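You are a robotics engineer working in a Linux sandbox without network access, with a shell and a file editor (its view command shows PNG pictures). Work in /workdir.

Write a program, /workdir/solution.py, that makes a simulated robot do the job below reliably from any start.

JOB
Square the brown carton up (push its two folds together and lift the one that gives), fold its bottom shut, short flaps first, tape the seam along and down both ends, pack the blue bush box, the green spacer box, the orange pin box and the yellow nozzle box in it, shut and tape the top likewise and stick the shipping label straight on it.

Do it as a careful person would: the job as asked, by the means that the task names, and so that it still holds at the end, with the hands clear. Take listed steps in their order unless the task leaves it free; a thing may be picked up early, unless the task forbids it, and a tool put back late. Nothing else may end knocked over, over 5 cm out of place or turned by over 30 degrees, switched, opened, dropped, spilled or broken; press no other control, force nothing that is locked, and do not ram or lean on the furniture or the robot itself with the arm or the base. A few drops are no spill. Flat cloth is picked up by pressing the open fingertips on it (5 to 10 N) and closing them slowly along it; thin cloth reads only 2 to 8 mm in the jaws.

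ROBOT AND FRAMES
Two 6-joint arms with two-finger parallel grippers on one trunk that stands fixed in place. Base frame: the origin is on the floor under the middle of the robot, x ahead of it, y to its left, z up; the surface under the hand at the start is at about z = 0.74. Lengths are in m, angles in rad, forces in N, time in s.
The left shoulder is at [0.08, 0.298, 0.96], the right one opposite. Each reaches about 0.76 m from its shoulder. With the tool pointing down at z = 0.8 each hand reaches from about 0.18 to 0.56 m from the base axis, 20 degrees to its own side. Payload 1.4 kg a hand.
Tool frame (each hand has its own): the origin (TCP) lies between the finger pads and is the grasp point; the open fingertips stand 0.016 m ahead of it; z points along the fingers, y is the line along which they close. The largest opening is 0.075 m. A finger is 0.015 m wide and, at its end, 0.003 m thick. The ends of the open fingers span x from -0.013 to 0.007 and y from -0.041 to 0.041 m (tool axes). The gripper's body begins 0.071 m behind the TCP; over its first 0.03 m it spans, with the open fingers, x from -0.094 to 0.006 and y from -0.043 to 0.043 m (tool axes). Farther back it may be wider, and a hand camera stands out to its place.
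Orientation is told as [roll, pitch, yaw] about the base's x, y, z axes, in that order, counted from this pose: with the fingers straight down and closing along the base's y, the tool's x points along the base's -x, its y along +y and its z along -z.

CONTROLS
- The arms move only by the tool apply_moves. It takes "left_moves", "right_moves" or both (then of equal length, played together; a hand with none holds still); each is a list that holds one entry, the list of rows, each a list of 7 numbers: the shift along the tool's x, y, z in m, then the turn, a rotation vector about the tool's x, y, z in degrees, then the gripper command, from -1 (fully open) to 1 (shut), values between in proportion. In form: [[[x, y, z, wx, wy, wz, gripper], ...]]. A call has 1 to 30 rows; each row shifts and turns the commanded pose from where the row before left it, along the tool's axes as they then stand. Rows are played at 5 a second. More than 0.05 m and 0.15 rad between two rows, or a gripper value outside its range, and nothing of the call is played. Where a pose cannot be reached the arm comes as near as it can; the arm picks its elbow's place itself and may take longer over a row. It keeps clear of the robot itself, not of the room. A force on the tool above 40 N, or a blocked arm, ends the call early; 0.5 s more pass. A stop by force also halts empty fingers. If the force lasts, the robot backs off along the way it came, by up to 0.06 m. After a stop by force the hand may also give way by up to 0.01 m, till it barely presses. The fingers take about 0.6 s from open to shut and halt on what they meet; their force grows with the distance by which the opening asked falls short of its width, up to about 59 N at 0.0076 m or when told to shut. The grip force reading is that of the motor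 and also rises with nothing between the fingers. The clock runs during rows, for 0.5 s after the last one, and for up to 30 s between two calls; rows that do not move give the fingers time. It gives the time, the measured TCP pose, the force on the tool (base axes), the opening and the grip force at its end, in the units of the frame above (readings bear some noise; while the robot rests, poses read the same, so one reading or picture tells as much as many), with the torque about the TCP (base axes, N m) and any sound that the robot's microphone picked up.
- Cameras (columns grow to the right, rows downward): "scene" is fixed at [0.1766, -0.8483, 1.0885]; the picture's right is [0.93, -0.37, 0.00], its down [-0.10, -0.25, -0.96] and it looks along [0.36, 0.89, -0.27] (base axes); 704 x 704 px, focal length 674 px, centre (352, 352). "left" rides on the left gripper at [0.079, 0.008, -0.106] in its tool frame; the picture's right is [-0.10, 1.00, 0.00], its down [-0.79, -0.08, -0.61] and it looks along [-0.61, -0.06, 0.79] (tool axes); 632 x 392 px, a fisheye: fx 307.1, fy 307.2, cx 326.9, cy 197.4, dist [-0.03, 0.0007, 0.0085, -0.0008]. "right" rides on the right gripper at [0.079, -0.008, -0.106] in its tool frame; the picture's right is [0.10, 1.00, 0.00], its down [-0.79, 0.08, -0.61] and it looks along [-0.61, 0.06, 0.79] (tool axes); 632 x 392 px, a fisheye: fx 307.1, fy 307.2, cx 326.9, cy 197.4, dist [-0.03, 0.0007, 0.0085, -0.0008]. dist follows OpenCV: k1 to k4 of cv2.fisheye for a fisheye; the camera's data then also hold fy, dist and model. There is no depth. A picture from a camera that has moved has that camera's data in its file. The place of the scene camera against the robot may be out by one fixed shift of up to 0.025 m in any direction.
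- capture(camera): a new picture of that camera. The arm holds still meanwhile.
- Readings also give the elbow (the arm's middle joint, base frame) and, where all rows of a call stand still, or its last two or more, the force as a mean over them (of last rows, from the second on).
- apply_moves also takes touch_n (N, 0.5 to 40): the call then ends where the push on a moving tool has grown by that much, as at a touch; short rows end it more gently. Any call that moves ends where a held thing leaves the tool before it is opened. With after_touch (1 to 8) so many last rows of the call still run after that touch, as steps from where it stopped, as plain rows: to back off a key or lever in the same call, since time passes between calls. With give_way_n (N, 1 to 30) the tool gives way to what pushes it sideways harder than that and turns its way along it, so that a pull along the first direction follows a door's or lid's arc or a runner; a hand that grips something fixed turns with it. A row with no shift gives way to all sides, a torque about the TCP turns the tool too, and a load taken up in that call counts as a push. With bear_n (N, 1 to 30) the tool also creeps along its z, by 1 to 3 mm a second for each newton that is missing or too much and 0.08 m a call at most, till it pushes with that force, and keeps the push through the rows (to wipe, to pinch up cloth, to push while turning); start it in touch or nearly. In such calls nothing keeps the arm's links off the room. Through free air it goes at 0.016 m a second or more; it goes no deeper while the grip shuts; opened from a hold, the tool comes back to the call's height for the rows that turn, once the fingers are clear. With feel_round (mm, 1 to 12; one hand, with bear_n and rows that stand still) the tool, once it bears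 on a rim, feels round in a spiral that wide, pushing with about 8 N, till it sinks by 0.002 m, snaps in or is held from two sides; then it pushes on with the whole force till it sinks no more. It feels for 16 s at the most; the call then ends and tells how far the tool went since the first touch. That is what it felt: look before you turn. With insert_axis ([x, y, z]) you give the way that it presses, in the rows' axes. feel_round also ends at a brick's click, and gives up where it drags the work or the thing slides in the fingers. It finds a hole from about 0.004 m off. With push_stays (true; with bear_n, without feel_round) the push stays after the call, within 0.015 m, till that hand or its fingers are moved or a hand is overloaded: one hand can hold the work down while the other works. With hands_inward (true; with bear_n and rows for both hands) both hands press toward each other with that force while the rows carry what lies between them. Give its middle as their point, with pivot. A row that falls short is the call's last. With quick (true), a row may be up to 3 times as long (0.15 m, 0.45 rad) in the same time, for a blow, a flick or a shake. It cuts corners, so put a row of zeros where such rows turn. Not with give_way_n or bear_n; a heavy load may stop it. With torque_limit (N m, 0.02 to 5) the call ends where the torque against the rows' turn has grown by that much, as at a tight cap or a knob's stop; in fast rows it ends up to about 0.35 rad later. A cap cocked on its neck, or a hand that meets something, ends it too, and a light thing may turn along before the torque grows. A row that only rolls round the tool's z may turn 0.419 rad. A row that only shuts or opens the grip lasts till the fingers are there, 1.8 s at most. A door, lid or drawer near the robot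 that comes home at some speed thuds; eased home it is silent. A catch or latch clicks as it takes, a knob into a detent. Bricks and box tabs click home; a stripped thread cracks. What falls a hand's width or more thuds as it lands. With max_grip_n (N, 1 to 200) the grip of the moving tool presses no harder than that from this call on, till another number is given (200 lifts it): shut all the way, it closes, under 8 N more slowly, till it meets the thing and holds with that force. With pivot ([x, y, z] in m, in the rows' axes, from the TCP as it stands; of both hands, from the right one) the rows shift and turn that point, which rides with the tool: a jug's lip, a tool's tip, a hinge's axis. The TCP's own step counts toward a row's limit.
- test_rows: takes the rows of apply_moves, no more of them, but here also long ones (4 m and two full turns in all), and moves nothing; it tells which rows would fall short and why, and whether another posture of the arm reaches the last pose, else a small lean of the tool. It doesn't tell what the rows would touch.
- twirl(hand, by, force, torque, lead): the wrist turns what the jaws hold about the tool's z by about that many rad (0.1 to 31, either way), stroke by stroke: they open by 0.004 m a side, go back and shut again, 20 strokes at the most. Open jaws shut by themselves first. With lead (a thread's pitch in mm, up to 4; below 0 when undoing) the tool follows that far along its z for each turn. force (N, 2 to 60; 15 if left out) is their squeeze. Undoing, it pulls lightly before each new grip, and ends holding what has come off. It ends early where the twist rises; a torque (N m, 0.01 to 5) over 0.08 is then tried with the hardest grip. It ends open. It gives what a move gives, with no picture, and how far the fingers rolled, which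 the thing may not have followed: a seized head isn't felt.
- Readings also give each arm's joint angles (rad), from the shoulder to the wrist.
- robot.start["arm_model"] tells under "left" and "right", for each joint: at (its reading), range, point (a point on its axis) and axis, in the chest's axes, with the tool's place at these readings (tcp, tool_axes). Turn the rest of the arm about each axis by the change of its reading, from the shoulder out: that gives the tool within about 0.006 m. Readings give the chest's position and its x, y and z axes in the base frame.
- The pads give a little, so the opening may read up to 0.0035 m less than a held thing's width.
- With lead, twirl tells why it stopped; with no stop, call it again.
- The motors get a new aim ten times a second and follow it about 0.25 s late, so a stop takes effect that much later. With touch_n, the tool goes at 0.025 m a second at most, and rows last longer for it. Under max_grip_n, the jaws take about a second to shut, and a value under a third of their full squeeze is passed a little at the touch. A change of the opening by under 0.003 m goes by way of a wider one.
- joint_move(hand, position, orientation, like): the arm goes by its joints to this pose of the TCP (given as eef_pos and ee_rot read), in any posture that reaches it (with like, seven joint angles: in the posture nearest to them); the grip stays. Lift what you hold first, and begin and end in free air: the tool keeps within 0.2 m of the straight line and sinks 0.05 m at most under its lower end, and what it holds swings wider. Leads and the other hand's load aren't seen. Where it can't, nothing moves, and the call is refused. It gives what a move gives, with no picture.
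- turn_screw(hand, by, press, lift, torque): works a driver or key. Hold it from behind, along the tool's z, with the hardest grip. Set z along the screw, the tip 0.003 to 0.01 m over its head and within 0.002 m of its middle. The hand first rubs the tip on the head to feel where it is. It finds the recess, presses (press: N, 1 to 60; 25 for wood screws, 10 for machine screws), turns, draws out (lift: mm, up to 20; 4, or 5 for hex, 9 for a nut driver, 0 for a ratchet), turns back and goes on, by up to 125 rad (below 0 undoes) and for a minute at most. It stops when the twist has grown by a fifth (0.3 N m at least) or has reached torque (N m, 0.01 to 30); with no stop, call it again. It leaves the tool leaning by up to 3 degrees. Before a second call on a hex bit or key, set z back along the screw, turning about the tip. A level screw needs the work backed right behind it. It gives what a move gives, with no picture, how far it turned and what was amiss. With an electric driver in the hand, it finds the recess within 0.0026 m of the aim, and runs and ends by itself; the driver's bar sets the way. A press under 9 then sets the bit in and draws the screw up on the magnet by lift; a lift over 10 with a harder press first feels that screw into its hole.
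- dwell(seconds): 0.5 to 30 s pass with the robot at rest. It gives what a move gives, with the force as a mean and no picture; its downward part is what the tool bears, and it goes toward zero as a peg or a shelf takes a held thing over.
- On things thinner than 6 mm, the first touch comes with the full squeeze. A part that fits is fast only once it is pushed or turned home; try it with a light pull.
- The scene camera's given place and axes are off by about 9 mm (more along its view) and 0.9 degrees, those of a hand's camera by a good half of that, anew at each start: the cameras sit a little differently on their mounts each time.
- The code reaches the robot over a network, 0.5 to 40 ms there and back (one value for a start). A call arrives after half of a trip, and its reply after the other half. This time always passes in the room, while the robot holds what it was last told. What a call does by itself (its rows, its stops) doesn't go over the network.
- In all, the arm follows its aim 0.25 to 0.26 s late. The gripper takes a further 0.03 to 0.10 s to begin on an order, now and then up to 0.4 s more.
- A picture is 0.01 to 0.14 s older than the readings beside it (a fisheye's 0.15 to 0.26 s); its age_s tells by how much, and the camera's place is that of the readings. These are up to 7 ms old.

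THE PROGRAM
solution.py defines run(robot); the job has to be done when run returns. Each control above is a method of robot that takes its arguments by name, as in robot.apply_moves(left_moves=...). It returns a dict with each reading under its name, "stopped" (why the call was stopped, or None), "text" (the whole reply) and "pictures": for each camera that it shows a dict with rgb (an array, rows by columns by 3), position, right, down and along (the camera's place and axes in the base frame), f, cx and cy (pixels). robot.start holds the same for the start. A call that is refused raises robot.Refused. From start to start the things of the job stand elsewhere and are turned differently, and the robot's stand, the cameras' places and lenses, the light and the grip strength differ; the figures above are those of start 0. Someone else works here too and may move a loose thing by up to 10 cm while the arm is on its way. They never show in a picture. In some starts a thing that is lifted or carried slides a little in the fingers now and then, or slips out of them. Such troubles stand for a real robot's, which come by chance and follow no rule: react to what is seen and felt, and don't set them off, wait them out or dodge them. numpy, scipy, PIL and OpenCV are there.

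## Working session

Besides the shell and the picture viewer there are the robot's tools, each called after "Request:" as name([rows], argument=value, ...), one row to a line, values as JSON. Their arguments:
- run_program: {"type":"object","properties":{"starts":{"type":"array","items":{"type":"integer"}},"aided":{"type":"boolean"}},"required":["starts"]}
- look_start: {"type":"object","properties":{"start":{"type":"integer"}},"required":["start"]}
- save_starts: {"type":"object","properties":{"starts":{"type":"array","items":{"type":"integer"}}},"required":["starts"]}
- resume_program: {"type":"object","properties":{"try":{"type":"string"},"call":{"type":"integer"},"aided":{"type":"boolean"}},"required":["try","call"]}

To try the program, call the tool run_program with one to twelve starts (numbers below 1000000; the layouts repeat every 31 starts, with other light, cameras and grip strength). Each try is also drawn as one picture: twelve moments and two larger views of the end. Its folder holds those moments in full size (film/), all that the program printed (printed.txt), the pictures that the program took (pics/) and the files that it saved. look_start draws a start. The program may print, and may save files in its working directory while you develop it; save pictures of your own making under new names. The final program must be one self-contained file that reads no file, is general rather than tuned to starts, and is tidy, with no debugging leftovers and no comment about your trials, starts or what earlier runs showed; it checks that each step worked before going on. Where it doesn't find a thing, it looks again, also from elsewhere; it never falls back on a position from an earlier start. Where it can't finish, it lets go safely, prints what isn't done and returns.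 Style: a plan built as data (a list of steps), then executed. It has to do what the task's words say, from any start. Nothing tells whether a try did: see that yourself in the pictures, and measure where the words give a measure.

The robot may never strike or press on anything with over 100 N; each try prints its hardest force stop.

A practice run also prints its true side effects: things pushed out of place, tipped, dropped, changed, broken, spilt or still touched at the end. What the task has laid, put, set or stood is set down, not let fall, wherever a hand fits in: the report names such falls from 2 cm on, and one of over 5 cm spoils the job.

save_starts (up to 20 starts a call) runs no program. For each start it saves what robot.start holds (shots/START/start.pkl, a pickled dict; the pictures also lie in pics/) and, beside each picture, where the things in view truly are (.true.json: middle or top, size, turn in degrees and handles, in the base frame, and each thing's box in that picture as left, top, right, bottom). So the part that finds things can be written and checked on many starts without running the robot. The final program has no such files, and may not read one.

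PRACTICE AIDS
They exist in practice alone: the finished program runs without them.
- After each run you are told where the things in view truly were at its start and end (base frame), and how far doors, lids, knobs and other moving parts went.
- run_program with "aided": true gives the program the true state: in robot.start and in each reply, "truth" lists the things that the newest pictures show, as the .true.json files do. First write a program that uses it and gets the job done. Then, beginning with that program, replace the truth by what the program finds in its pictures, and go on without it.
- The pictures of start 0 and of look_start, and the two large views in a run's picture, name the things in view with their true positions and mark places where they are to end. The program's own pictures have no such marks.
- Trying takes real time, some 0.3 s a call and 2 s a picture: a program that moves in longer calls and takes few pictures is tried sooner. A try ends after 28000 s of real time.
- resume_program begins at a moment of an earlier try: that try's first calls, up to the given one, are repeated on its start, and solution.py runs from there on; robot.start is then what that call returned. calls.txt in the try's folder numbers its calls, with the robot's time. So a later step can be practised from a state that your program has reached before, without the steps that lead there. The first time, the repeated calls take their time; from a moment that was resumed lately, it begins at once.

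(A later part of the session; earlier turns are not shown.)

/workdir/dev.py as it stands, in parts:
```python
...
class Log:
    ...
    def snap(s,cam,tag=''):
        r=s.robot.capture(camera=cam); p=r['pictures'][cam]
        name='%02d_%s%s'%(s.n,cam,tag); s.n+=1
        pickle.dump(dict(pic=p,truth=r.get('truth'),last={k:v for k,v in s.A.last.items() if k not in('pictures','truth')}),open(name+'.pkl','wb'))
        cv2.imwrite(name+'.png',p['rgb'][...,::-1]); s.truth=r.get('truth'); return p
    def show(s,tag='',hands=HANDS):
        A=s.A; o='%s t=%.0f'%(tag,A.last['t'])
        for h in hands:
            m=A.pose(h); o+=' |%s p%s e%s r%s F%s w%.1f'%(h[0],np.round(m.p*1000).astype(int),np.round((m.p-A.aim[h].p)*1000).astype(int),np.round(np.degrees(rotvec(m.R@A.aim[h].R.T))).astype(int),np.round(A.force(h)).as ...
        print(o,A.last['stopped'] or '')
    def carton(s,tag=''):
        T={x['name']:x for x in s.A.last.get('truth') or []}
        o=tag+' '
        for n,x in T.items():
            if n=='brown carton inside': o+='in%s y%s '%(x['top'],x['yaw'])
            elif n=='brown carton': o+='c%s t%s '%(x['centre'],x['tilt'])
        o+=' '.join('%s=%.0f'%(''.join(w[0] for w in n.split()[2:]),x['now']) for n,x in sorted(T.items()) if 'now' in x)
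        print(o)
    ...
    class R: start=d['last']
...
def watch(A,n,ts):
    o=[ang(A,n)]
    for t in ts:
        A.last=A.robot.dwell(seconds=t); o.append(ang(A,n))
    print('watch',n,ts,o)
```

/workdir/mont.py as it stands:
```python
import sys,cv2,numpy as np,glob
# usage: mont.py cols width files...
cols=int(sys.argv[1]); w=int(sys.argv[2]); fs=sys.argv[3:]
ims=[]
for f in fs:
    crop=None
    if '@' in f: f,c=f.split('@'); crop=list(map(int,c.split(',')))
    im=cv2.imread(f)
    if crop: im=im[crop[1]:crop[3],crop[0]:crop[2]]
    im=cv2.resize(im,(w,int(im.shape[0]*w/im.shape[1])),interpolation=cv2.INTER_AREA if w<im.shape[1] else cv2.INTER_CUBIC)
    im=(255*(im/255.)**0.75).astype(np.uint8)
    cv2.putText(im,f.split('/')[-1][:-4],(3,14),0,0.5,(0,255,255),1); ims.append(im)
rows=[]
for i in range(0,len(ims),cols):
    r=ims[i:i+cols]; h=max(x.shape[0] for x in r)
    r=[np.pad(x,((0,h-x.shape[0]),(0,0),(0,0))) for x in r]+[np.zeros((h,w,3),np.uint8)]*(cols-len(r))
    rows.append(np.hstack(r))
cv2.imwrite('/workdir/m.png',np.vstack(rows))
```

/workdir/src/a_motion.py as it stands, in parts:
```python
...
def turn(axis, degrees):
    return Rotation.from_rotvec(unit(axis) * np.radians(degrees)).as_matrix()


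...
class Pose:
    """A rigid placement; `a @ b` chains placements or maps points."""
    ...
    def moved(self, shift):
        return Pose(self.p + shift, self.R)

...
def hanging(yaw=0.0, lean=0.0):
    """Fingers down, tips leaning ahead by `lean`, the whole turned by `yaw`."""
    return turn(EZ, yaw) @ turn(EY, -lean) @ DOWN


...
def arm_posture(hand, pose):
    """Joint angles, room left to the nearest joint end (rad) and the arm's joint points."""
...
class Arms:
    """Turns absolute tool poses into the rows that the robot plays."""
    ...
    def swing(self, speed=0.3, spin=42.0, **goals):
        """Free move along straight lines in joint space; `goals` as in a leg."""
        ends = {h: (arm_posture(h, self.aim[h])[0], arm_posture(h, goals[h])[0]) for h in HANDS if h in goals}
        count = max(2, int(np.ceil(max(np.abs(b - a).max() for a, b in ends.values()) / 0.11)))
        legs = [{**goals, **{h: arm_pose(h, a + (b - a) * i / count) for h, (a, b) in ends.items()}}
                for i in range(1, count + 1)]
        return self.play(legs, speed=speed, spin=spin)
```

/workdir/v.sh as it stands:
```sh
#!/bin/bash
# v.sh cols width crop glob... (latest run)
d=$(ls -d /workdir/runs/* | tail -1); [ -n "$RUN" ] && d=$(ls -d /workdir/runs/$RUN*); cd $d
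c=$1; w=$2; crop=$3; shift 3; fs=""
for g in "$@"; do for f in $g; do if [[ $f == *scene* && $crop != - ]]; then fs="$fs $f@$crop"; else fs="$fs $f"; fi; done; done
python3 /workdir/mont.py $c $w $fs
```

Request:
resume_program(try="013_start0", call=12, aided=true)

```text
start 0: the program ran to its end; ended at 39 s after 17 calls; force stops 0; side effects: pk gun is still touched; picture: runs/015_start0/film.png
truly, at the start (base frame, m): brown carton middle [0.45, -0.045, 0.742], turned -90.0 degrees; blue bush box middle [0.367, 0.144, 0.759], turned -154.0 degrees; brown carton inside top [0.405, -0.045, 0.828], turned -90.0 degrees; green spacer box middle [0.307, 0.296, 0.757], turned -155.0 degrees; orange pin box middle [0.516, 0.154, 0.755], turned 67.0 degrees; yellow nozzle box middle [0.435, 0.281, 0.758], turned -174.0 degrees; shipping label middle [0.62, 0.205, 0.815], turned -90.0 degrees; brown carton front bottom flap middle [0.356, -0.045, 0.742], turned to 0.0 degrees (shut 90.0, open 0.0); brown carton left bottom flap middle [0.36, -0.01, 0.749], turned to 0.0 degrees (shut 90.0, open 0.0); brown carton back bottom flap middle [0.356, -0.215, 0.752], turned to 0.0 degrees (shut 90.0, open 0.0); brown carton left wall middle [0.45, -0.01, 0.749], turned to 2.0 degrees (shut 90.0, open 0.0); brown carton right bottom flap middle [0.36, -0.25, 0.745], turned to -0.0 degrees (shut 90.0, open 0.0); brown carton back wall middle [0.45, -0.215, 0.752], turned to 178.0 degrees (shut 90.0, open 0.0); notes bin middle [0.52, 0.415, 0.802], turned -90.0 degrees; brown carton right wall middle [0.45, -0.25, 0.745], turned to 2.0 degrees (shut 90.0, open 0.0); brown carton left top flap middle [0.54, -0.01, 0.749], turned to 0.0 degrees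 (shut 90.0, open 0.0)
truly, at the end (base frame, m): brown carton middle [0.45, -0.045, 0.742], turned -90.0 degrees; blue bush box middle [0.367, 0.144, 0.759], turned -154.0 degrees; brown carton inside top [0.406, -0.045, 0.828], turned -90.0 degrees; green spacer box middle [0.307, 0.296, 0.757], turned -155.0 degrees; orange pin box middle [0.516, 0.154, 0.755], turned 67.0 degrees; yellow nozzle box middle [0.435, 0.281, 0.758], turned -174.0 degrees; shipping label middle [0.62, 0.205, 0.815], turned -90.0 degrees; red tape gun middle [0.368, -0.012, 0.87], turned 1.0 degrees; brown carton left bottom flap middle [0.36, -0.01, 0.749], turned to 0.0 degrees (shut 90.0, open 0.0); brown carton front bottom flap middle [0.356, -0.045, 0.742], turned to 0.0 degrees (shut 90.0, open 0.0); brown carton left wall middle [0.45, -0.01, 0.749], turned to 2.0 degrees (shut 90.0, open 0.0); brown carton back bottom flap middle [0.356, -0.215, 0.752], turned to 0.0 degrees (shut 90.0, open 0.0); notes bin middle [0.52, 0.415, 0.802], turned -90.0 degrees; brown carton left top flap middle [0.54, -0.01, 0.748], turned to 0.3 degrees (shut 90.0, open 0.0); brown carton front top flap middle [0.544, -0.045, 0.742], turned to 0.0 degrees (shut 90.0, open 0.0); brown carton right bottom flap middle [0.36, -0.25, 0.745], turned to -0.0 degrees (shut 90.0, open 0.0)
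truly, parts that move: brown carton front bottom flap turns from 90 (shut) to 0 (open) degrees: 0 at the start, 0 to 0 on the way, 0 at the end; brown carton left bottom flap turns from 90 (shut) to 0 (open) degrees: 0 at the start, 0 to 0 on the way, 0 at the end; brown carton back bottom flap turns from 90 (shut) to 0 (open) degrees: 0 at the start, 0 to 0 on the way, 0 at the end; brown carton left wall turns from 90 (shut) to 0 (open) degrees: 2 at the start, 2 to 2 on the way, 2 at the end; brown carton right bottom flap turns from 90 (shut) to 0 (open) degrees: -0 at the start, -0 to -0 on the way, -0 at the end; brown carton back wall turns from 90 (shut) to 0 (open) degrees: 178 at the start, 178 to 178 on the way, 178 at the end; brown carton right wall turns from 90 (shut) to 0 (open) degrees: 2 at the start, 2 to 2 on the way, 2 at the end; brown carton left top flap turns from 90 (shut) to 0 (open) degrees: 0 at the start, 0 to 0.4 on the way, 0.3 at the end
down roller [ 0.473 -0.005  0.758] [-0.6 -0.5  4.5] side 2.5 tilt 32.9 90 2.0
UNREACH right [0.359 0.009 0.934] (array([ 0.487,  0.245,  2.393, -0.389,  0.903,  2.069]), np.float64(-0.009519385130011493))
roll roller [ 0.449 -0.007  0.758] [2.  0.2 1.9] side 0.9 tilt 35.0 89 0.0
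UNREACH right [0.319 0.009 0.934] (array([ 0.555,  0.137,  2.544, -0.463,  0.956,  2.12 ]), np.float64(-0.06134009906965954))
   NOTE right hand out of reach, approached as far as the arm can: row 2 (row 2: joint 6 at its end (1 is at the shoulder); short by 0.007 m and 0.017 rad)
roll roller [ 0.443 -0.008  0.759] [1.9 0.1 0.7] side 0.8 tilt 34.2 89 0.0
UNREACH right [0.279 0.006 0.999] (array([ 0.627, -0.211,  2.561, -0.179,  1.006,  2.185]), np.float64(-0.1264658876214848))
   NOTE right hand out of reach, approached as far as the arm can: row 4 (row 4: joint 6 at its end (1 is at the shoulder); short by 0.011 m and 0.017 rad)
air roller [ 0.406 -0.024  0.762] [ 1.3  0.4 -3.9] side -2.4 tilt 29.0 87 -5.0
 c[0.45, -0.045, 0.742] t0 in[0.405, -0.045, 0.828] y-90.0 bbf=0 fbf=0 ftf=0 lbf=0 ltf=0 lw=2
UNREACH right [0.293 0.002 0.839] (array([ 0.621,  0.851,  2.745, -1.737,  1.125,  1.803]), np.float64(-0.20103607087901265))
down roller [ 0.541 -0.004  0.724] [ 4.8  1.8 18.8] side 129.3 tilt 85.1 83 6.0
UNREACH right [0.263 0.004 0.839] (array([ 0.712,  0.871,  2.829, -1.836,  1.217,  1.817]), np.float64(-0.29985525183899164))
   NOTE right hand out of reach, approached as far as the arm can: row 1 (row 1: joint 4 at its end (1 is at the shoulder); short by 0.007 m and 0.0 rad)
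roll roller [ 0.541 -0.004  0.724] [ 6.7  2.5 18.1] side 129.3 tilt 85.1 83 6.0
UNREACH right [0.223 0.004 0.839] (array([ 0.853,  0.967,  2.924, -2.039,  1.352,  1.858]), np.float64(-0.5030567971692128))
   NOTE right hand out of reach, approached as far as the arm can: row 2 (row 2: joint 4 at its end (1 is at the shoulder); short by 0.007 m and 0.0 rad)
roll roller [ 0.537 -0.005  0.723] [ 9.   2.2 14.5] side 129.3 tilt 85.1 82 5.0
UNREACH right [0.183 0.002 0.924] (array([ 1.033,  0.149,  3.117, -1.436,  1.522,  1.917]), np.float64(-0.06320247094805298))
air roller [ 0.474 -0.021  0.758] [ 1.3  0.  -5.9] side 6.8 tilt 64.4 87 1.0
 c[0.45, -0.045, 0.742] t0 in[0.406, -0.045, 0.828] y-90.0 bbf=0 fbf=0 ftf=0 lbf=0 ltf=0 lw=2 rbf=-0
```

```bash
cd /workdir; ./v.sh 4 450 140,250,460,500 '*scene.png'
```

```text
(no output)
```

View /workdir/m.png

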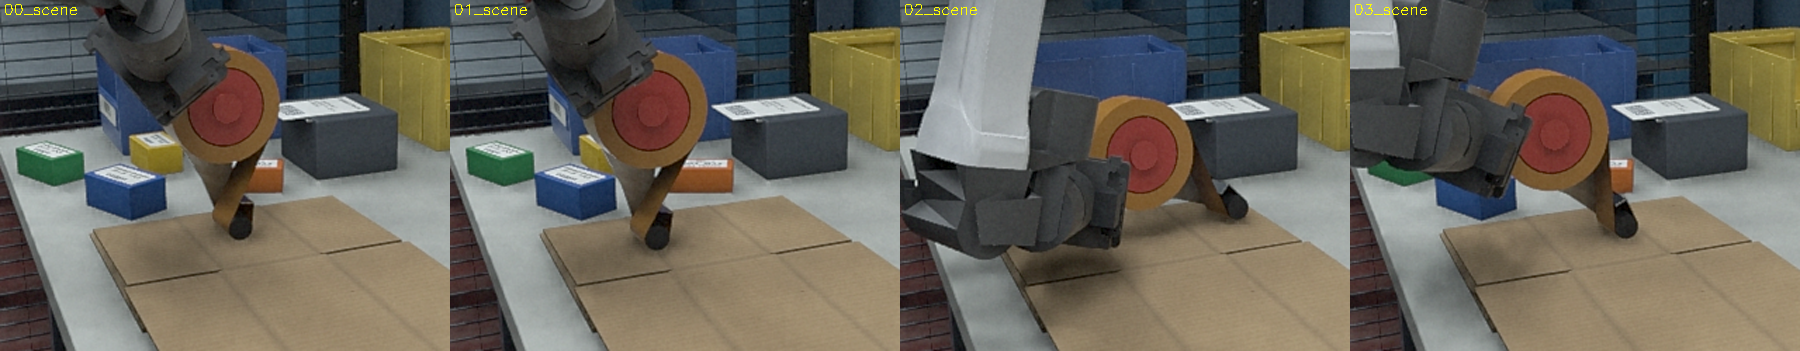

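```bash
cd /workdir; cat > solution.py <<'E'
import sys; sys.path.insert(0,'/workdir')
from dev import *
def tip(p,R,y=0): return Pose(p-R@vec(0,y,.016),R)
def fl(b,r=.065):
    c,s=np.cos(np.radians(b)),np.sin(np.radians(b))
    return tip(vec(.401-r*c-.003*s,.082-r*s+.003*c,.815),hanging(np.interp(b,[0,90,135],[-65,-25,-5]),68)@turn(EZ,-80))
def run(robot):
    A=Arms(robot); L=Log(robot,A)
    A.go('left',A.aim['left'].moved([0,.04,.1]))
    A.swing(left=fl(-20).moved([0,0.01,.04])); A.go('left',fl(-20)); L.carton()
    for top,hold in ((45,0),(90,0),(90,10),(120,0),(145,0)):
        A.go('left',*[fl(b) for b in np.linspace(-10,top,9)],speed=.1); L.carton('at %d'%top); L.show('',['left'])
        if hold: A.last=robot.dwell(seconds=hold)
        if top>100: L.snap('scene'); L.snap('left')
        A.go('left',*[fl(b) for b in np.linspace(top,-15,6)],speed=.24)
        watch(A,'left bottom flap',[.5,.5,1,3])
if __name__=='__main__':
    for b in (-20,0,45,90,145): print(arm_posture('left',fl(b))[:2], fl(b)@vec(.09,0,-.11))
E
python3 solution.py
```

```text
(array([ 0.096,  0.543,  2.692, -0.992,  0.645,  0.83 ]), np.float64(0.36206501325188567)) [0.209 0.181 0.848]
(array([ 0.186,  0.563,  2.709, -1.095,  0.718,  0.915]), np.float64(0.34518524450234933)) [0.204 0.159 0.848]
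(array([ 0.504,  0.645,  2.783, -1.458,  1.311,  1.288]), np.float64(0.0775511402276412)) [0.203 0.062 0.848]
(array([ 0.701,  0.649,  2.648, -1.33 ,  1.815,  1.497]), np.float64(0.20577363678830474)) [ 0.249 -0.011  0.848]
(array([ 0.714,  0.658,  2.492, -1.117,  2.146,  1.661]), np.float64(0.3976815417737072)) [ 0.323 -0.035  0.848]
```

Request:
resume_program(try="009_start0", call=18, aided=true)

```text
start 0: the program ran to its end; ended at 97 s after 38 calls; force stops 0; side effects: pk carton right is still touched; pk carton back is still touched; picture: runs/016_start0/film.png
truly, at the start (base frame, m): brown carton middle [0.45, -0.045, 0.742], turned -90.0 degrees; blue bush box middle [0.367, 0.144, 0.759], turned -154.0 degrees; brown carton inside top [0.405, -0.045, 0.828], turned -90.0 degrees; green spacer box middle [0.307, 0.296, 0.757], turned -155.0 degrees; orange pin box middle [0.516, 0.154, 0.755], turned 67.0 degrees; yellow nozzle box middle [0.435, 0.281, 0.758], turned -174.0 degrees; shipping label middle [0.62, 0.205, 0.815], turned -90.0 degrees; brown carton front bottom flap middle [0.356, -0.045, 0.742], turned to 0.0 degrees (shut 90.0, open 0.0); brown carton left bottom flap middle [0.36, -0.01, 0.749], turned to 0.0 degrees (shut 90.0, open 0.0); brown carton back bottom flap middle [0.356, -0.215, 0.752], turned to 0.0 degrees (shut 90.0, open 0.0); brown carton left wall middle [0.45, -0.01, 0.749], turned to 2.0 degrees (shut 90.0, open 0.0); brown carton right bottom flap middle [0.36, -0.25, 0.745], turned to -0.0 degrees (shut 90.0, open 0.0); brown carton back wall middle [0.45, -0.215, 0.752], turned to 178.0 degrees (shut 90.0, open 0.0); notes bin middle [0.52, 0.415, 0.802], turned -90.0 degrees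; brown carton right wall middle [0.45, -0.25, 0.745], turned to 2.0 degrees (shut 90.0, open 0.0); brown carton left top flap middle [0.54, -0.01, 0.749], turned to 0.0 degrees (shut 90.0, open 0.0)
truly, at the end (base frame, m): brown carton middle [0.51, -0.073, 0.742], turned -122.0 degrees; blue bush box middle [0.367, 0.144, 0.759], turned -154.0 degrees; brown carton inside top [0.471, -0.049, 0.828], turned -122.0 degrees; green spacer box middle [0.307, 0.296, 0.757], turned -155.0 degrees; orange pin box middle [0.516, 0.154, 0.755], turned 67.0 degrees; yellow nozzle box middle [0.435, 0.281, 0.758], turned -174.0 degrees; brown carton right wall middle [0.446, -0.176, 0.829], turned to 90.3 degrees (shut 90.0, open 0.0); brown carton right bottom flap middle [0.369, -0.129, 0.828], turned to -0.0 degrees (shut 90.0, open 0.0); brown carton back wall middle [0.51, -0.072, 0.915], turned to 89.7 degrees (shut 90.0, open 0.0); brown carton back bottom flap middle [0.43, -0.023, 0.915], turned to 0.0 degrees (shut 90.0, open 0.0); brown carton right top flap middle [0.523, -0.223, 0.828], turned to 0.0 degrees (shut 90.0, open 0.0); brown carton left bottom flap middle [0.491, 0.058, 0.829], turned to 28.7 degrees (shut 90.0, open 0.0); brown carton back top flap middle [0.59, -0.121, 0.915], turned to 0.0 degrees (shut 90.0, open 0.0); brown carton front bottom flap middle [0.43, -0.024, 0.742], turned to 0.2 degrees (shut 90.0, open 0.0); brown carton left wall middle [0.574, 0.031, 0.829], turned to 90.3 degrees (shut 90.0, open 0.0); brown carton front top flap middle [0.589, -0.122, 0.742], turned to 0.4 degrees (shut 90.0, open 0.0)
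truly, parts that move: brown carton front bottom flap turns from 90 (shut) to 0 (open) degrees: 0 at the start, 0 to 0.2 on the way, 0.2 at the end; brown carton left bottom flap turns from 90 (shut) to 0 (open) degrees: 0 at the start, 0 to 75.9 on the way, 28.7 at the end; brown carton back bottom flap turns from 90 (shut) to 0 (open) degrees: 0 at the start, 0 to 0 on the way, 0 at the end; brown carton left wall turns from 90 (shut) to 0 (open) degrees: 2 at the start, 2 to 90.3 on the way, 90.3 at the end; brown carton right bottom flap turns from 90 (shut) to 0 (open) degrees: -0 at the start, -0 to -0 on the way, -0 at the end; brown carton back wall turns from 90 (shut) to 0 (open) degrees: 178 at the start, 89.7 to 178 on the way, 89.7 at the end; brown carton right wall turns from 90 (shut) to 0 (open) degrees: 2 at the start, 2 to 90.3 on the way, 90.3 at the end; brown carton left top flap turns from 90 (shut) to 0 (open) degrees: 0 at the start, 0 to 1.1 on the way, 1 at the end
 c[0.449, -0.038, 0.742] t0 bbf=0 btf=0 bw=92 fbf=0 lbf=0 ltf=1 lw=88 rbf=-0 rtf=0 rw=88
at 45 c[0.449, -0.038, 0.742] t0 bbf=0 btf=0 bw=92 fbf=0 lbf=50 ltf=1 lw=88 rbf=-0 rtf=0 rw=88
 t=28 |l p[345  42 824] e[ 2 -6  3] r[-3 -1  0] F[-3  6  7] w0.0 
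watch left bottom flap [0.5, 0.5, 1, 3] [22.2, 22.2, 22.2, 22.2, 22.1]
at 90 c[0.465, -0.045, 0.742] t0 bbf=0 btf=0 bw=91 fbf=0 lbf=76 ltf=1 lw=89 rbf=-0 rtf=0 rw=89
 t=39 |l p[386  20 822] e[ 2 -4  1] r[-2  0  1] F[-2  4  2] w0.0 
watch left bottom flap [0.5, 0.5, 1, 3] [37.2, 37.2, 37.2, 37.2, 37.2]
at 90 c[0.472, -0.049, 0.742] t0 bbf=0 btf=0 bw=91 fbf=0 lbf=67 ltf=1 lw=89 rbf=-0 rtf=0 rw=89
 t=51 |l p[383  14 824] e[-2 -9  3] r[-3  0 -1] F[-2  2 -2] w0.0 
watch left bottom flap [0.5, 0.5, 1, 3] [37.2, 37.2, 37.2, 37.2, 37.2]
at 120 c[0.501, -0.066, 0.742] t0 bbf=0 btf=0 bw=90 fbf=0 lbf=48 ltf=1 lw=90 rbf=-0 rtf=0 rw=90
 t=73 |l p[416  18 824] e[-1 -9  3] r[-3  0 -1] F[-2  1  3] w0.0 
watch left bottom flap [0.5, 0.5, 1, 3] [37.1, 37.1, 37.1, 37.1, 37.1]
at 145 c[0.51, -0.073, 0.742] t0 in[0.471, -0.049, 0.828] y-122.0 bbf=0 btf=0 bw=90 fbf=0 lbf=29 ltf=1 lw=90 rbf=-0 rtf=0 rw=90
 t=87 |l p[437  35 824] e[-1 -9  3] r[-3  0 -1] F[-2  0  1] w0.0 
watch left bottom flap [0.5, 0.5, 1, 3] [28.7, 28.7, 28.7, 28.7, 28.7]
```

```bash
cd /workdir; ls; cat src/a_motion.py; cat src/b_camera.py; cat dev.py; cat solution.py
```

```text
__pycache__
dev.py
kin0.py
m.png
m1.png
m2.png
mont.py
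pics
runs
shots
solution.py
src
start0
t1.py
tr.py
v.sh
z.png
import cv2
import numpy as np
from scipy import ndimage
from scipy.optimize import least_squares
from scipy.spatial.transform import Rotation

HANDS = ("left", "right")
SIDE = {"left": 1.0, "right": -1.0}
TABLE = 0.74
EX, EY, EZ = np.eye(3)
DOWN = np.diag([-1.0, 1.0, -1.0])
OPENING = 0.075
WRIST = np.array([-0.044, 0.0, -0.1663])
UPPER_ARM, FOREARM, WRIST_LINK, BEND = 0.264, 0.2522, 0.074, 0.24
JOINT_RANGE = np.array([[-2.58, 2.58], [-1.536, 2.059], [0.035, 3.054],
                        [-1.536, 1.536], [0.035, 3.107], [-2.059, 2.059]])


class Failed(Exception):
    """A step could not be done."""


def vec(*values):
    return np.array(values, float)


def unit(v):
    v = np.asarray(v, float)
    return v / np.linalg.norm(v)


def turn(axis, degrees):
    return Rotation.from_rotvec(unit(axis) * np.radians(degrees)).as_matrix()


def rotvec(matrix):
    return Rotation.from_matrix(matrix).as_rotvec()


def wrap(degrees, period=360.0):
    return (degrees + period / 2) % period - period / 2


class Pose:
    """A rigid placement; `a @ b` chains placements or maps points."""

    def __init__(self, p=(0, 0, 0), R=None):
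        self.p = np.array(p, float)
        self.R = np.eye(3) if R is None else np.array(R, float)

    def __matmul__(self, other):
        if isinstance(other, Pose):
            return Pose(self.p + self.R @ other.p, self.R @ other.R)
        return np.asarray(other, float) @ self.R.T + self.p

    def inv(self):
        return Pose(-self.R.T @ self.p, self.R.T)

    def moved(self, shift):
        return Pose(self.p + shift, self.R)

    def ahead(self, distance):
        return self.moved(self.R[:, 2] * distance)

    def turned(self, axis, degrees, about=None):
        about = self.p if about is None else np.asarray(about, float)
        R = turn(axis, degrees)
        return Pose(about + R @ (self.p - about), R @ self.R)

    def toward(self, other, share):
        step = Rotation.from_rotvec(share * rotvec(self.R.T @ other.R)).as_matrix()
        return Pose(self.p + share * (other.p - self.p), self.R @ step)

    def apart(self, other):
        return np.linalg.norm(other.p - self.p), np.linalg.norm(rotvec(self.R.T @ other.R))

    @property
    def yaw(self):
        return np.degrees(np.arctan2(self.R[1, 0], self.R[0, 0]))


def tool_axes(along, closing):
    """Tool orientation with the fingers pointing `along` and tool y near `closing`."""
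    z = unit(along)
    y = unit(np.asarray(closing, float) - z * np.dot(closing, z))
    return np.column_stack([np.cross(y, z), y, z])


def hanging(yaw=0.0, lean=0.0):
    """Fingers down, tips leaning ahead by `lean`, the whole turned by `yaw`."""
    return turn(EZ, yaw) @ turn(EY, -lean) @ DOWN


def shoulder(hand):
    return vec(0.06, 0.3 * SIDE[hand], 0.96)


def bearing(hand, point):
    d = np.asarray(point)[:2] - shoulder(hand)[:2]
    return np.degrees(np.arctan2(d[1], d[0]))


def arm_posture(hand, pose):
    """Joint angles, room left to the nearest joint end (rad) and the arm's joint points."""
    wrist = pose @ WRIST
    d = wrist - shoulder(hand)
    azimuth = np.arctan2(d[1], d[0])
    out = vec(np.cos(azimuth), np.sin(azimuth), 0)
    across = vec(-out[1], out[0], 0)
    z = pose.R[:, 2]
    swing = np.arcsin(np.clip(z @ across, -1, 1))
    pitch = np.arctan2(z[2], z @ out)
    link = out * np.cos(pitch) + EZ * np.sin(pitch)
    normal = np.cross(across, link)
    roll = np.arctan2(np.cross(normal, pose.R[:, 0]) @ z, normal @ pose.R[:, 0])
    root = shoulder(hand) + 0.02 * out
    end = wrist - WRIST_LINK * link
    r, h = (end - root) @ out, (end - root)[2]
    cosine = (r * r + h * h - UPPER_ARM ** 2 - FOREARM ** 2) / (2 * UPPER_ARM * FOREARM)
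    elbow = np.arccos(np.clip(cosine, -1, 1))
    rise = np.arctan2(h, r) + np.arctan2(FOREARM * np.sin(elbow), UPPER_ARM + FOREARM * np.cos(elbow))
    q = vec(-SIDE[hand] * azimuth, np.pi / 2 - rise, elbow + BEND, rise - elbow - pitch - BEND,
            np.pi / 2 + SIDE[hand] * swing, -SIDE[hand] * roll)
    room = min(np.min(q - JOINT_RANGE[:, 0]), np.min(JOINT_RANGE[:, 1] - q), 2.0 * (0.985 - cosine))
    joints = [root, root + UPPER_ARM * (out * np.cos(rise) + EZ * np.sin(rise)), end, wrist]
    return q, room, joints


def arm_pose(hand, q):
    """The tool pose at the given joint angles."""
    lean = np.degrees(np.pi - q[1] - q[2] - q[3])
    R = hanging(np.degrees(-SIDE[hand] * q[0]), lean)
    out = turn(EZ, np.degrees(-SIDE[hand] * q[0])) @ EX
    wrist = shoulder(hand) + 0.02 * out + WRIST_LINK * R[:, 2]
    for length, rise in ((UPPER_ARM, np.pi / 2 - q[1]), (FOREARM, np.pi / 2 - q[1] - q[2] + BEND)):
        wrist += length * (out * np.cos(rise) + EZ * np.sin(rise))
    R = R @ turn(EX, -SIDE[hand] * np.degrees(q[4] - np.pi / 2)) @ turn(EZ, -SIDE[hand] * np.degrees(q[5]))
    return Pose(wrist - R @ WRIST, R)


def joint_room(hand, pose):
    return arm_posture(hand, pose)[1]


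class Arms:
    """Turns absolute tool poses into the rows that the robot plays."""

    def __init__(self, robot):
        self.robot = robot
        self.last = robot.start
        self.aim = {h: self.pose(h) for h in HANDS}
        self.gap = {h: self.width(h) for h in HANDS}

    def pose(self, hand):
        R = Rotation.from_euler("xyz", self.last[hand + "_ee_rot"]).as_matrix()
        return Pose(self.last[hand + "_eef_pos"], R @ DOWN)

    def width(self, hand):
        return self.last[hand + "_gripper_width"]

    def force(self, hand):
        return np.array(self.last.get(hand + "_mean force", self.last[hand + "_contact_force"]))

    def play(self, legs, speed=0.2, spin=40.0, **options):
        """Each leg names a pose and/or a gap ("left_gap") per hand, and may set speed, spin or rows."""
        hands = [h for h in HANDS if any(h in leg or h + "_gap" in leg for leg in legs)]
        at, gap = dict(self.aim), dict(self.gap)
        track = []
        for leg in legs:
            count = leg.get("rows", 1)
            for h in hands:
                far, angle = at[h].apart(leg.get(h, at[h]))
                count = max(count, far / min(0.048, leg.get("speed", speed) / 5),
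                            angle / min(0.145, np.radians(leg.get("spin", spin)) / 5))
            count = int(np.ceil(count - 1e-6))
            for h in hands:
                gap[h] = leg.get(h + "_gap", gap[h])
            for i in range(1, count + 1):
                track.append({h: (at[h].toward(leg.get(h, at[h]), i / count), gap[h]) for h in hands})
            at = {h: leg.get(h, at[h]) for h in HANDS}
        for first in range(0, len(track), 30):
            rows = {h: [] for h in hands}
            aim = dict(self.aim)
            for moment in track[first:first + 30]:
                for h in hands:
                    pose, opening = moment[h]
                    step = aim[h].inv() @ pose
                    grip = float(np.clip(1 - 2 * opening / OPENING, -1, 1))
                    rows[h].append([*step.p.tolist(), *np.degrees(rotvec(step.R)).tolist(), grip])
                    aim[h], self.gap[h] = pose, opening
            self.last = self.robot.apply_moves(**{h + "_moves": [rows[h]] for h in hands}, **options)
            self.aim = aim
            if self.last["stopped"]:
                self.settle(*hands)
                return self.last["stopped"]
        return None

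    def settle(self, *hands):
        """Take the measured poses for the commanded ones."""
        for h in hands:
            self.aim[h] = self.pose(h)

    def go(self, hand, *poses, gap=None, **options):
        legs = [{hand: pose} for pose in poses] or [{hand: self.aim[hand]}]
        if gap is not None:
            legs[0][hand + "_gap"] = gap
        return self.play(legs, **options)

    def swing(self, speed=0.3, spin=42.0, **goals):
        """Free move along straight lines in joint space; `goals` as in a leg."""
        ends = {h: (arm_posture(h, self.aim[h])[0], arm_posture(h, goals[h])[0]) for h in HANDS if h in goals}
        count = max(2, int(np.ceil(max(np.abs(b - a).max() for a, b in ends.values()) / 0.11)))
        legs = [{**goals, **{h: arm_pose(h, a + (b - a) * i / count) for h, (a, b) in ends.items()}}
                for i in range(1, count + 1)]
        return self.play(legs, speed=speed, spin=spin)


class View:
    """One picture with its camera model; `pose` maps camera axes (right, down, along) to the base."""

    def __init__(self, picture):
        self.rgb = np.asarray(picture["rgb"])
        axes = np.column_stack([picture["right"], picture["down"], picture["along"]])
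        self.pose = Pose(picture["position"], Rotation.from_matrix(axes).as_matrix())
        self.focal = vec(picture["f"], picture.get("fy", picture["f"]))
        self.centre = vec(picture["cx"], picture["cy"]) - 0.5
        self.dist = picture.get("dist")

    def _bend(self, theta):
        return theta * (1 + sum(k * theta ** (2 * i + 2) for i, k in enumerate(self.dist)))

    def project(self, points, pose=None):
        c = (pose or self.pose).inv() @ points
        if self.dist is None:
            return c[..., :2] / np.maximum(c[..., 2:], 1e-3) * self.focal + self.centre
        r = np.linalg.norm(c[..., :2], axis=-1, keepdims=True) + 1e-12
        return c[..., :2] / r * self._bend(np.arctan2(r, c[..., 2:])) * self.focal + self.centre

    def rays(self, pixels):
        m = (np.asarray(pixels, float) - self.centre) / self.focal
        r = np.linalg.norm(m, axis=-1, keepdims=True) + 1e-12
        theta = np.arctan(r)
        if self.dist is not None:
            theta = r.copy()
            for _ in range(6):
                theta += r - self._bend(theta)
        return np.concatenate([m / r * np.sin(theta), np.cos(theta)], -1) @ self.pose.R.T

    def on_level(self, pixels, z):
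        d = self.rays(pixels)
        return self.pose.p + d * (z - self.pose.p[2]) / np.minimum(d[..., 2:], -1e-3)

    def inside(self, pixels, margin=2):
        h, w = self.rgb.shape[:2]
        ok = np.all((pixels >= margin) & (pixels <= vec(w - 1 - margin, h - 1 - margin)), -1)
        if self.dist is not None:
            ok &= np.linalg.norm(pixels - self.centre, axis=-1) < 1.03 * self.focal[0]
        return ok
import glob, os, sys, time, pickle
for _f in sorted(glob.glob('/workdir/src/*.py')):
    exec(compile(open(_f).read(), _f, 'exec'))
np.set_printoptions(precision=3,suppress=True,linewidth=170)
class Log:
    def __init__(s,robot,A): s.robot,s.A,s.n=robot,A,0
    def snap(s,cam,tag=''):
        r=s.robot.capture(camera=cam); p=r['pictures'][cam]
        name='%02d_%s%s'%(s.n,cam,tag); s.n+=1
        pickle.dump(dict(pic=p,truth=r.get('truth'),last={k:v for k,v in s.A.last.items() if k not in('pictures','truth')}),open(name+'.pkl','wb'))
        cv2.imwrite(name+'.png',p['rgb'][...,::-1]); s.truth=r.get('truth'); return p
    def show(s,tag='',hands=HANDS):
        A=s.A; o='%s t=%.0f'%(tag,A.last['t'])
        for h in hands:
            m=A.pose(h); o+=' |%s p%s e%s r%s F%s w%.1f'%(h[0],np.round(m.p*1000).astype(int),np.round((m.p-A.aim[h].p)*1000).astype(int),np.round(np.degrees(rotvec(m.R@A.aim[h].R.T))).astype(int),np.round(A.force(h)).astype(int),A.width(h)*1000)
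        print(o,A.last['stopped'] or '')
    def carton(s,tag=''):
        T={x['name']:x for x in s.A.last.get('truth') or []}
        o=tag+' '
        for n,x in T.items():
            if n=='brown carton inside': o+='in%s y%s '%(x['top'],x['yaw'])
            elif n=='brown carton': o+='c%s t%s '%(x['centre'],x['tilt'])
        o+=' '.join('%s=%.0f'%(''.join(w[0] for w in n.split()[2:]),x['now']) for n,x in sorted(T.items()) if 'now' in x)
        print(o)
_play=Arms.play
def _checked(self,legs,**k):
    for leg in legs:
        for h in HANDS:
            if h in leg and joint_room(h,leg[h])<0.0: print('UNREACH',h,leg[h].p,arm_posture(h,leg[h])[:2])
    r=_play(self,legs,**k)
    for l in self.last['text'].split('\n'):
        if not l.startswith(('left_','right_','t:','chest','stops so')) and 'joints allow' not in l: print('   NOTE',l[:200])
    return r
Arms.play=_checked
def load(f):
    d=pickle.load(open(f,'rb'))
    class R: start=d['last']
    return View(d['pic']),Arms(R),{x['name']:x for x in d['truth'] or []}
def draw(im,v,pts,col=(0,255,0),s=1,closed=False,pose=None):
    pts=np.array(pts,float)
    if closed: pts=np.vstack([pts,pts[:1]])
    P=np.vstack([np.linspace(a,b,12) for a,b in zip(pts[:-1],pts[1:])])
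    uv=(v.project(P,pose)+.5)*s-.5
    cv2.polylines(im,[np.round(np.clip(uv,-5000,5000)*8).astype(np.int32)],False,col,1,cv2.LINE_AA,3)
def canvas(v,s=1): return cv2.resize(np.ascontiguousarray(v.rgb[...,::-1]),None,fx=s,fy=s,interpolation=cv2.INTER_CUBIC)
def ang(A,n):
    v=[x['now'] for x in A.last['truth'] if x['name'].endswith(n)]
    return v[0] if v else None
def watch(A,n,ts):
    o=[ang(A,n)]
    for t in ts:
        A.last=A.robot.dwell(seconds=t); o.append(ang(A,n))
    print('watch',n,ts,o)
import sys; sys.path.insert(0,'/workdir')
from dev import *
def tip(p,R,y=0): return Pose(p-R@vec(0,y,.016),R)
def fl(b,r=.065):
    c,s=np.cos(np.radians(b)),np.sin(np.radians(b))
    return tip(vec(.401-r*c-.003*s,.082-r*s+.003*c,.815),hanging(np.interp(b,[0,90,135],[-65,-25,-5]),68)@turn(EZ,-80))
def run(robot):
    A=Arms(robot); L=Log(robot,A)
    A.go('left',A.aim['left'].moved([0,.04,.1]))
    A.swing(left=fl(-20).moved([0,0.01,.04])); A.go('left',fl(-20)); L.carton()
    for top,hold in ((45,0),(90,0),(90,10),(120,0),(145,0)):
        A.go('left',*[fl(b) for b in np.linspace(-10,top,9)],speed=.1); L.carton('at %d'%top); L.show('',['left'])
        if hold: A.last=robot.dwell(seconds=hold)
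        if top>100: L.snap('scene'); L.snap('left')
        A.go('left',*[fl(b) for b in np.linspace(top,-15,6)],speed=.24)
        watch(A,'left bottom flap',[.5,.5,1,3])
if __name__=='__main__':
    for b in (-20,0,45,90,145): print(arm_posture('left',fl(b))[:2], fl(b)@vec(.09,0,-.11))
```

```bash
cd /workdir; cat runs/009_start0/solution.py; cat runs/009_start0/calls.txt; cat runs/011_start0/solution.py; cat runs/014_start0/solution.py; cat tr.py v.sh mont.py
```

```text
import sys; sys.path.insert(0,'/workdir')
from dev import *
def tip(p,R,y=0): return Pose(p-R@vec(0,y,.016),R)
def run(robot):
    A=Arms(robot); L=Log(robot,A)
    RL=lambda t:turn(EX,-t)@hanging(0,2); RR=lambda t:turn(EX,t)@hanging(0,2)
    X=.425; g=.016
    ang=lambda:[x['now'] for x in A.last['truth'] if x['name'].endswith('right wall')][0]
    A.swing(left=tip([X,.087,.82],RL(25)),right=tip([X,-.345,.82],RR(25),g/2+.003),left_gap=0,right_gap=g)
    A.play([dict(left=tip([X,.087,.739],RL(25)),right=tip([X,-.345,.750],RR(25),g/2+.003))],speed=.08); L.show()
    l=tip([X,.068,.739],RL(25)); r=tip([X,-.33,.750],RR(25),g/2+.003)
    A.play([dict(left=l,right=r)],speed=.03); L.show(); L.carton(); L.snap('right');L.snap('left')
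    for i in range(1,9):
        s=A.play([dict(left=l.turned(EX,-3*i,l@WRIST).moved([0,-.003*i,-.000*i]),right=r.turned(EX,3*i,r@WRIST).moved([0,.003*i,.002*i]))],speed=.03); L.show(str(ang()))
        if ang()>10 or s: break
    L.snap('scene');L.carton()
    if ang()<4: return
    def at(a,r=.158): 
        return dict(left=tip([X,.068,.741],RL(25)),right=tip([X,-.167-r*np.cos(np.radians(a)),.738+r*np.sin(np.radians(a))],RR(min(35,20+a)),g/2+.003))
    A.play([at(a) for a in (max(ang(),30),max(ang(),45))],speed=.08); L.show(); L.carton(); L.snap('scene')
    A.play([at(a) for a in (60,75,90)],speed=.08); L.show(); L.carton(); L.snap('scene')
    A.play([at(a) for a in (75,60,45)],speed=.08); L.carton(); L.snap('scene')
1 2.4 s apply_moves
2 4.1 s apply_moves
3 5.5 s apply_moves
4 5.5 s capture
5 5.5 s capture
6 6.7 s apply_moves
7 7.8 s apply_moves
8 9.0 s apply_moves
9 10.1 s apply_moves
10 11.3 s apply_moves
11 12.7 s apply_moves
12 13.8 s apply_moves
13 14.9 s apply_moves
14 15.0 s capture
15 17.3 s apply_moves
16 17.4 s capture
17 19.8 s apply_moves
18 19.8 s capture
19 22.2 s apply_moves
20 22.2 s capture
import sys; sys.path.insert(0,'/workdir')
from dev import *
def run(robot):
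    A=Arms(robot); L=Log(robot,A)
    A.play([dict(right=A.aim['right'].moved([0,0.012,.014]),left=A.aim['left'].moved([0,.02,.05])),dict(left=A.aim['left'].moved([0,.15,.2]))],speed=.1); L.show(); L.carton()
    P=A.aim['right']
    def at(a): return P.moved([0,-.175*np.cos(np.radians(a)),.175*(np.sin(np.radians(a))-1)])
    for a in (100,110,120,130):
        A.go('right',at(a),speed=.08); L.show(str(ang(A,'right wall')),['right'])
    L.snap('scene')
    A.go('right',A.aim['right'].moved([0,0,.1]),speed=.24)
    watch(A,'right wall',[.5,.5,.5,.5,1,1,2,2,4,8]); L.carton(); L.snap('scene')
import sys; sys.path.insert(0,'/workdir')
from dev import *
ROL=vec(.235,-.033,0)
def gun(p,heading,tilt,side=0):
    t=turn(EZ,heading)@EX; R=np.column_stack([-EZ,-t,np.cross(EZ,t)]); R=turn(t,side)@turn(np.cross(EZ,t),tilt)@R
    return Pose(vec(*p)-R@ROL,R)
gr=Pose([.035,0,-.008],hanging(0,30))
def run(robot):
    A=Arms(robot); L=Log(robot,A); A.gap['right']=0
    Y=-.13
    A.aim['right']=gun([.45,Y,.80],180,20)@gr
    def gs(t=''): 
        x=[x for x in A.last['truth'] if 'gun' in x['name']][0]; d=np.array(x['centre'])-x['handles'][0]
        print(t,'roller',(A.pose('right')@gr.inv())@ROL,A.force('right'),'side %.1f tilt %.1f'%(np.degrees(np.arctan2(d[1],-d[2])),np.degrees(np.arctan2(d[0],-d[2]))-10.4),x['tilt'],x['yaw'])
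    A.go('right',gun([.49,Y,.80],180,20,4)@gr,speed=.1)
    for tilt in (20,-10):
        A.go('right',gun([.47,Y,.80],180,tilt,4)@gr,speed=.1)
        A.go('right',gun([.47,Y,.745],180,tilt,4)@gr,speed=.05); gs('down')
        A.last=robot.dwell(seconds=1)
        A.go('right',gun([.44,Y,.745],180,tilt,5)@gr,speed=.03); gs('roll')
        A.go('right',gun([.41,Y,.735],180,tilt,7)@gr,speed=.03); gs('roll')
        A.go('right',gun([.37,Y,.80],180,tilt,4)@gr,speed=.05); gs('air')
        L.snap('scene')
if __name__=='__main__':
    for t in (20,-15,-40): P=gun([.47,-.13,.8],180,t)@gr;print(P.p,arm_posture('right',P)[:2])
import json,pickle,numpy as np
def truth(s):
    seen={}
    for c in ['scene','right','left']:
        t=json.load(open(f'shots/{s}/pics/000_{c}.true.json'))
        for k,v in t.items():
            if isinstance(v,list):
                for x in v: seen[x['name']]=x
    return seen
def start(s): return pickle.load(open(f'shots/{s}/start.pkl','rb'))
#!/bin/bash
# v.sh cols width crop glob... (latest run)
d=$(ls -d /workdir/runs/* | tail -1); [ -n "$RUN" ] && d=$(ls -d /workdir/runs/$RUN*); cd $d
c=$1; w=$2; crop=$3; shift 3; fs=""
for g in "$@"; do for f in $g; do if [[ $f == *scene* && $crop != - ]]; then fs="$fs $f@$crop"; else fs="$fs $f"; fi; done; done
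python3 /workdir/mont.py $c $w $fs
import sys,cv2,numpy as np,glob
# usage: mont.py cols width files...
cols=int(sys.argv[1]); w=int(sys.argv[2]); fs=sys.argv[3:]
ims=[]
for f in fs:
    crop=None
    if '@' in f: f,c=f.split('@'); crop=list(map(int,c.split(',')))
    im=cv2.imread(f)
    if crop: im=im[crop[1]:crop[3],crop[0]:crop[2]]
    im=cv2.resize(im,(w,int(im.shape[0]*w/im.shape[1])),interpolation=cv2.INTER_AREA if w<im.shape[1] else cv2.INTER_CUBIC)
    im=(255*(im/255.)**0.75).astype(np.uint8)
    cv2.putText(im,f.split('/')[-1][:-4],(3,14),0,0.5,(0,255,255),1); ims.append(im)
rows=[]
for i in range(0,len(ims),cols):
    r=ims[i:i+cols]; h=max(x.shape[0] for x in r)
    r=[np.pad(x,((0,h-x.shape[0]),(0,0),(0,0))) for x in r]+[np.zeros((h,w,3),np.uint8)]*(cols-len(r))
    rows.append(np.hstack(r))
cv2.imwrite('/workdir/m.png',np.vstack(rows))
```

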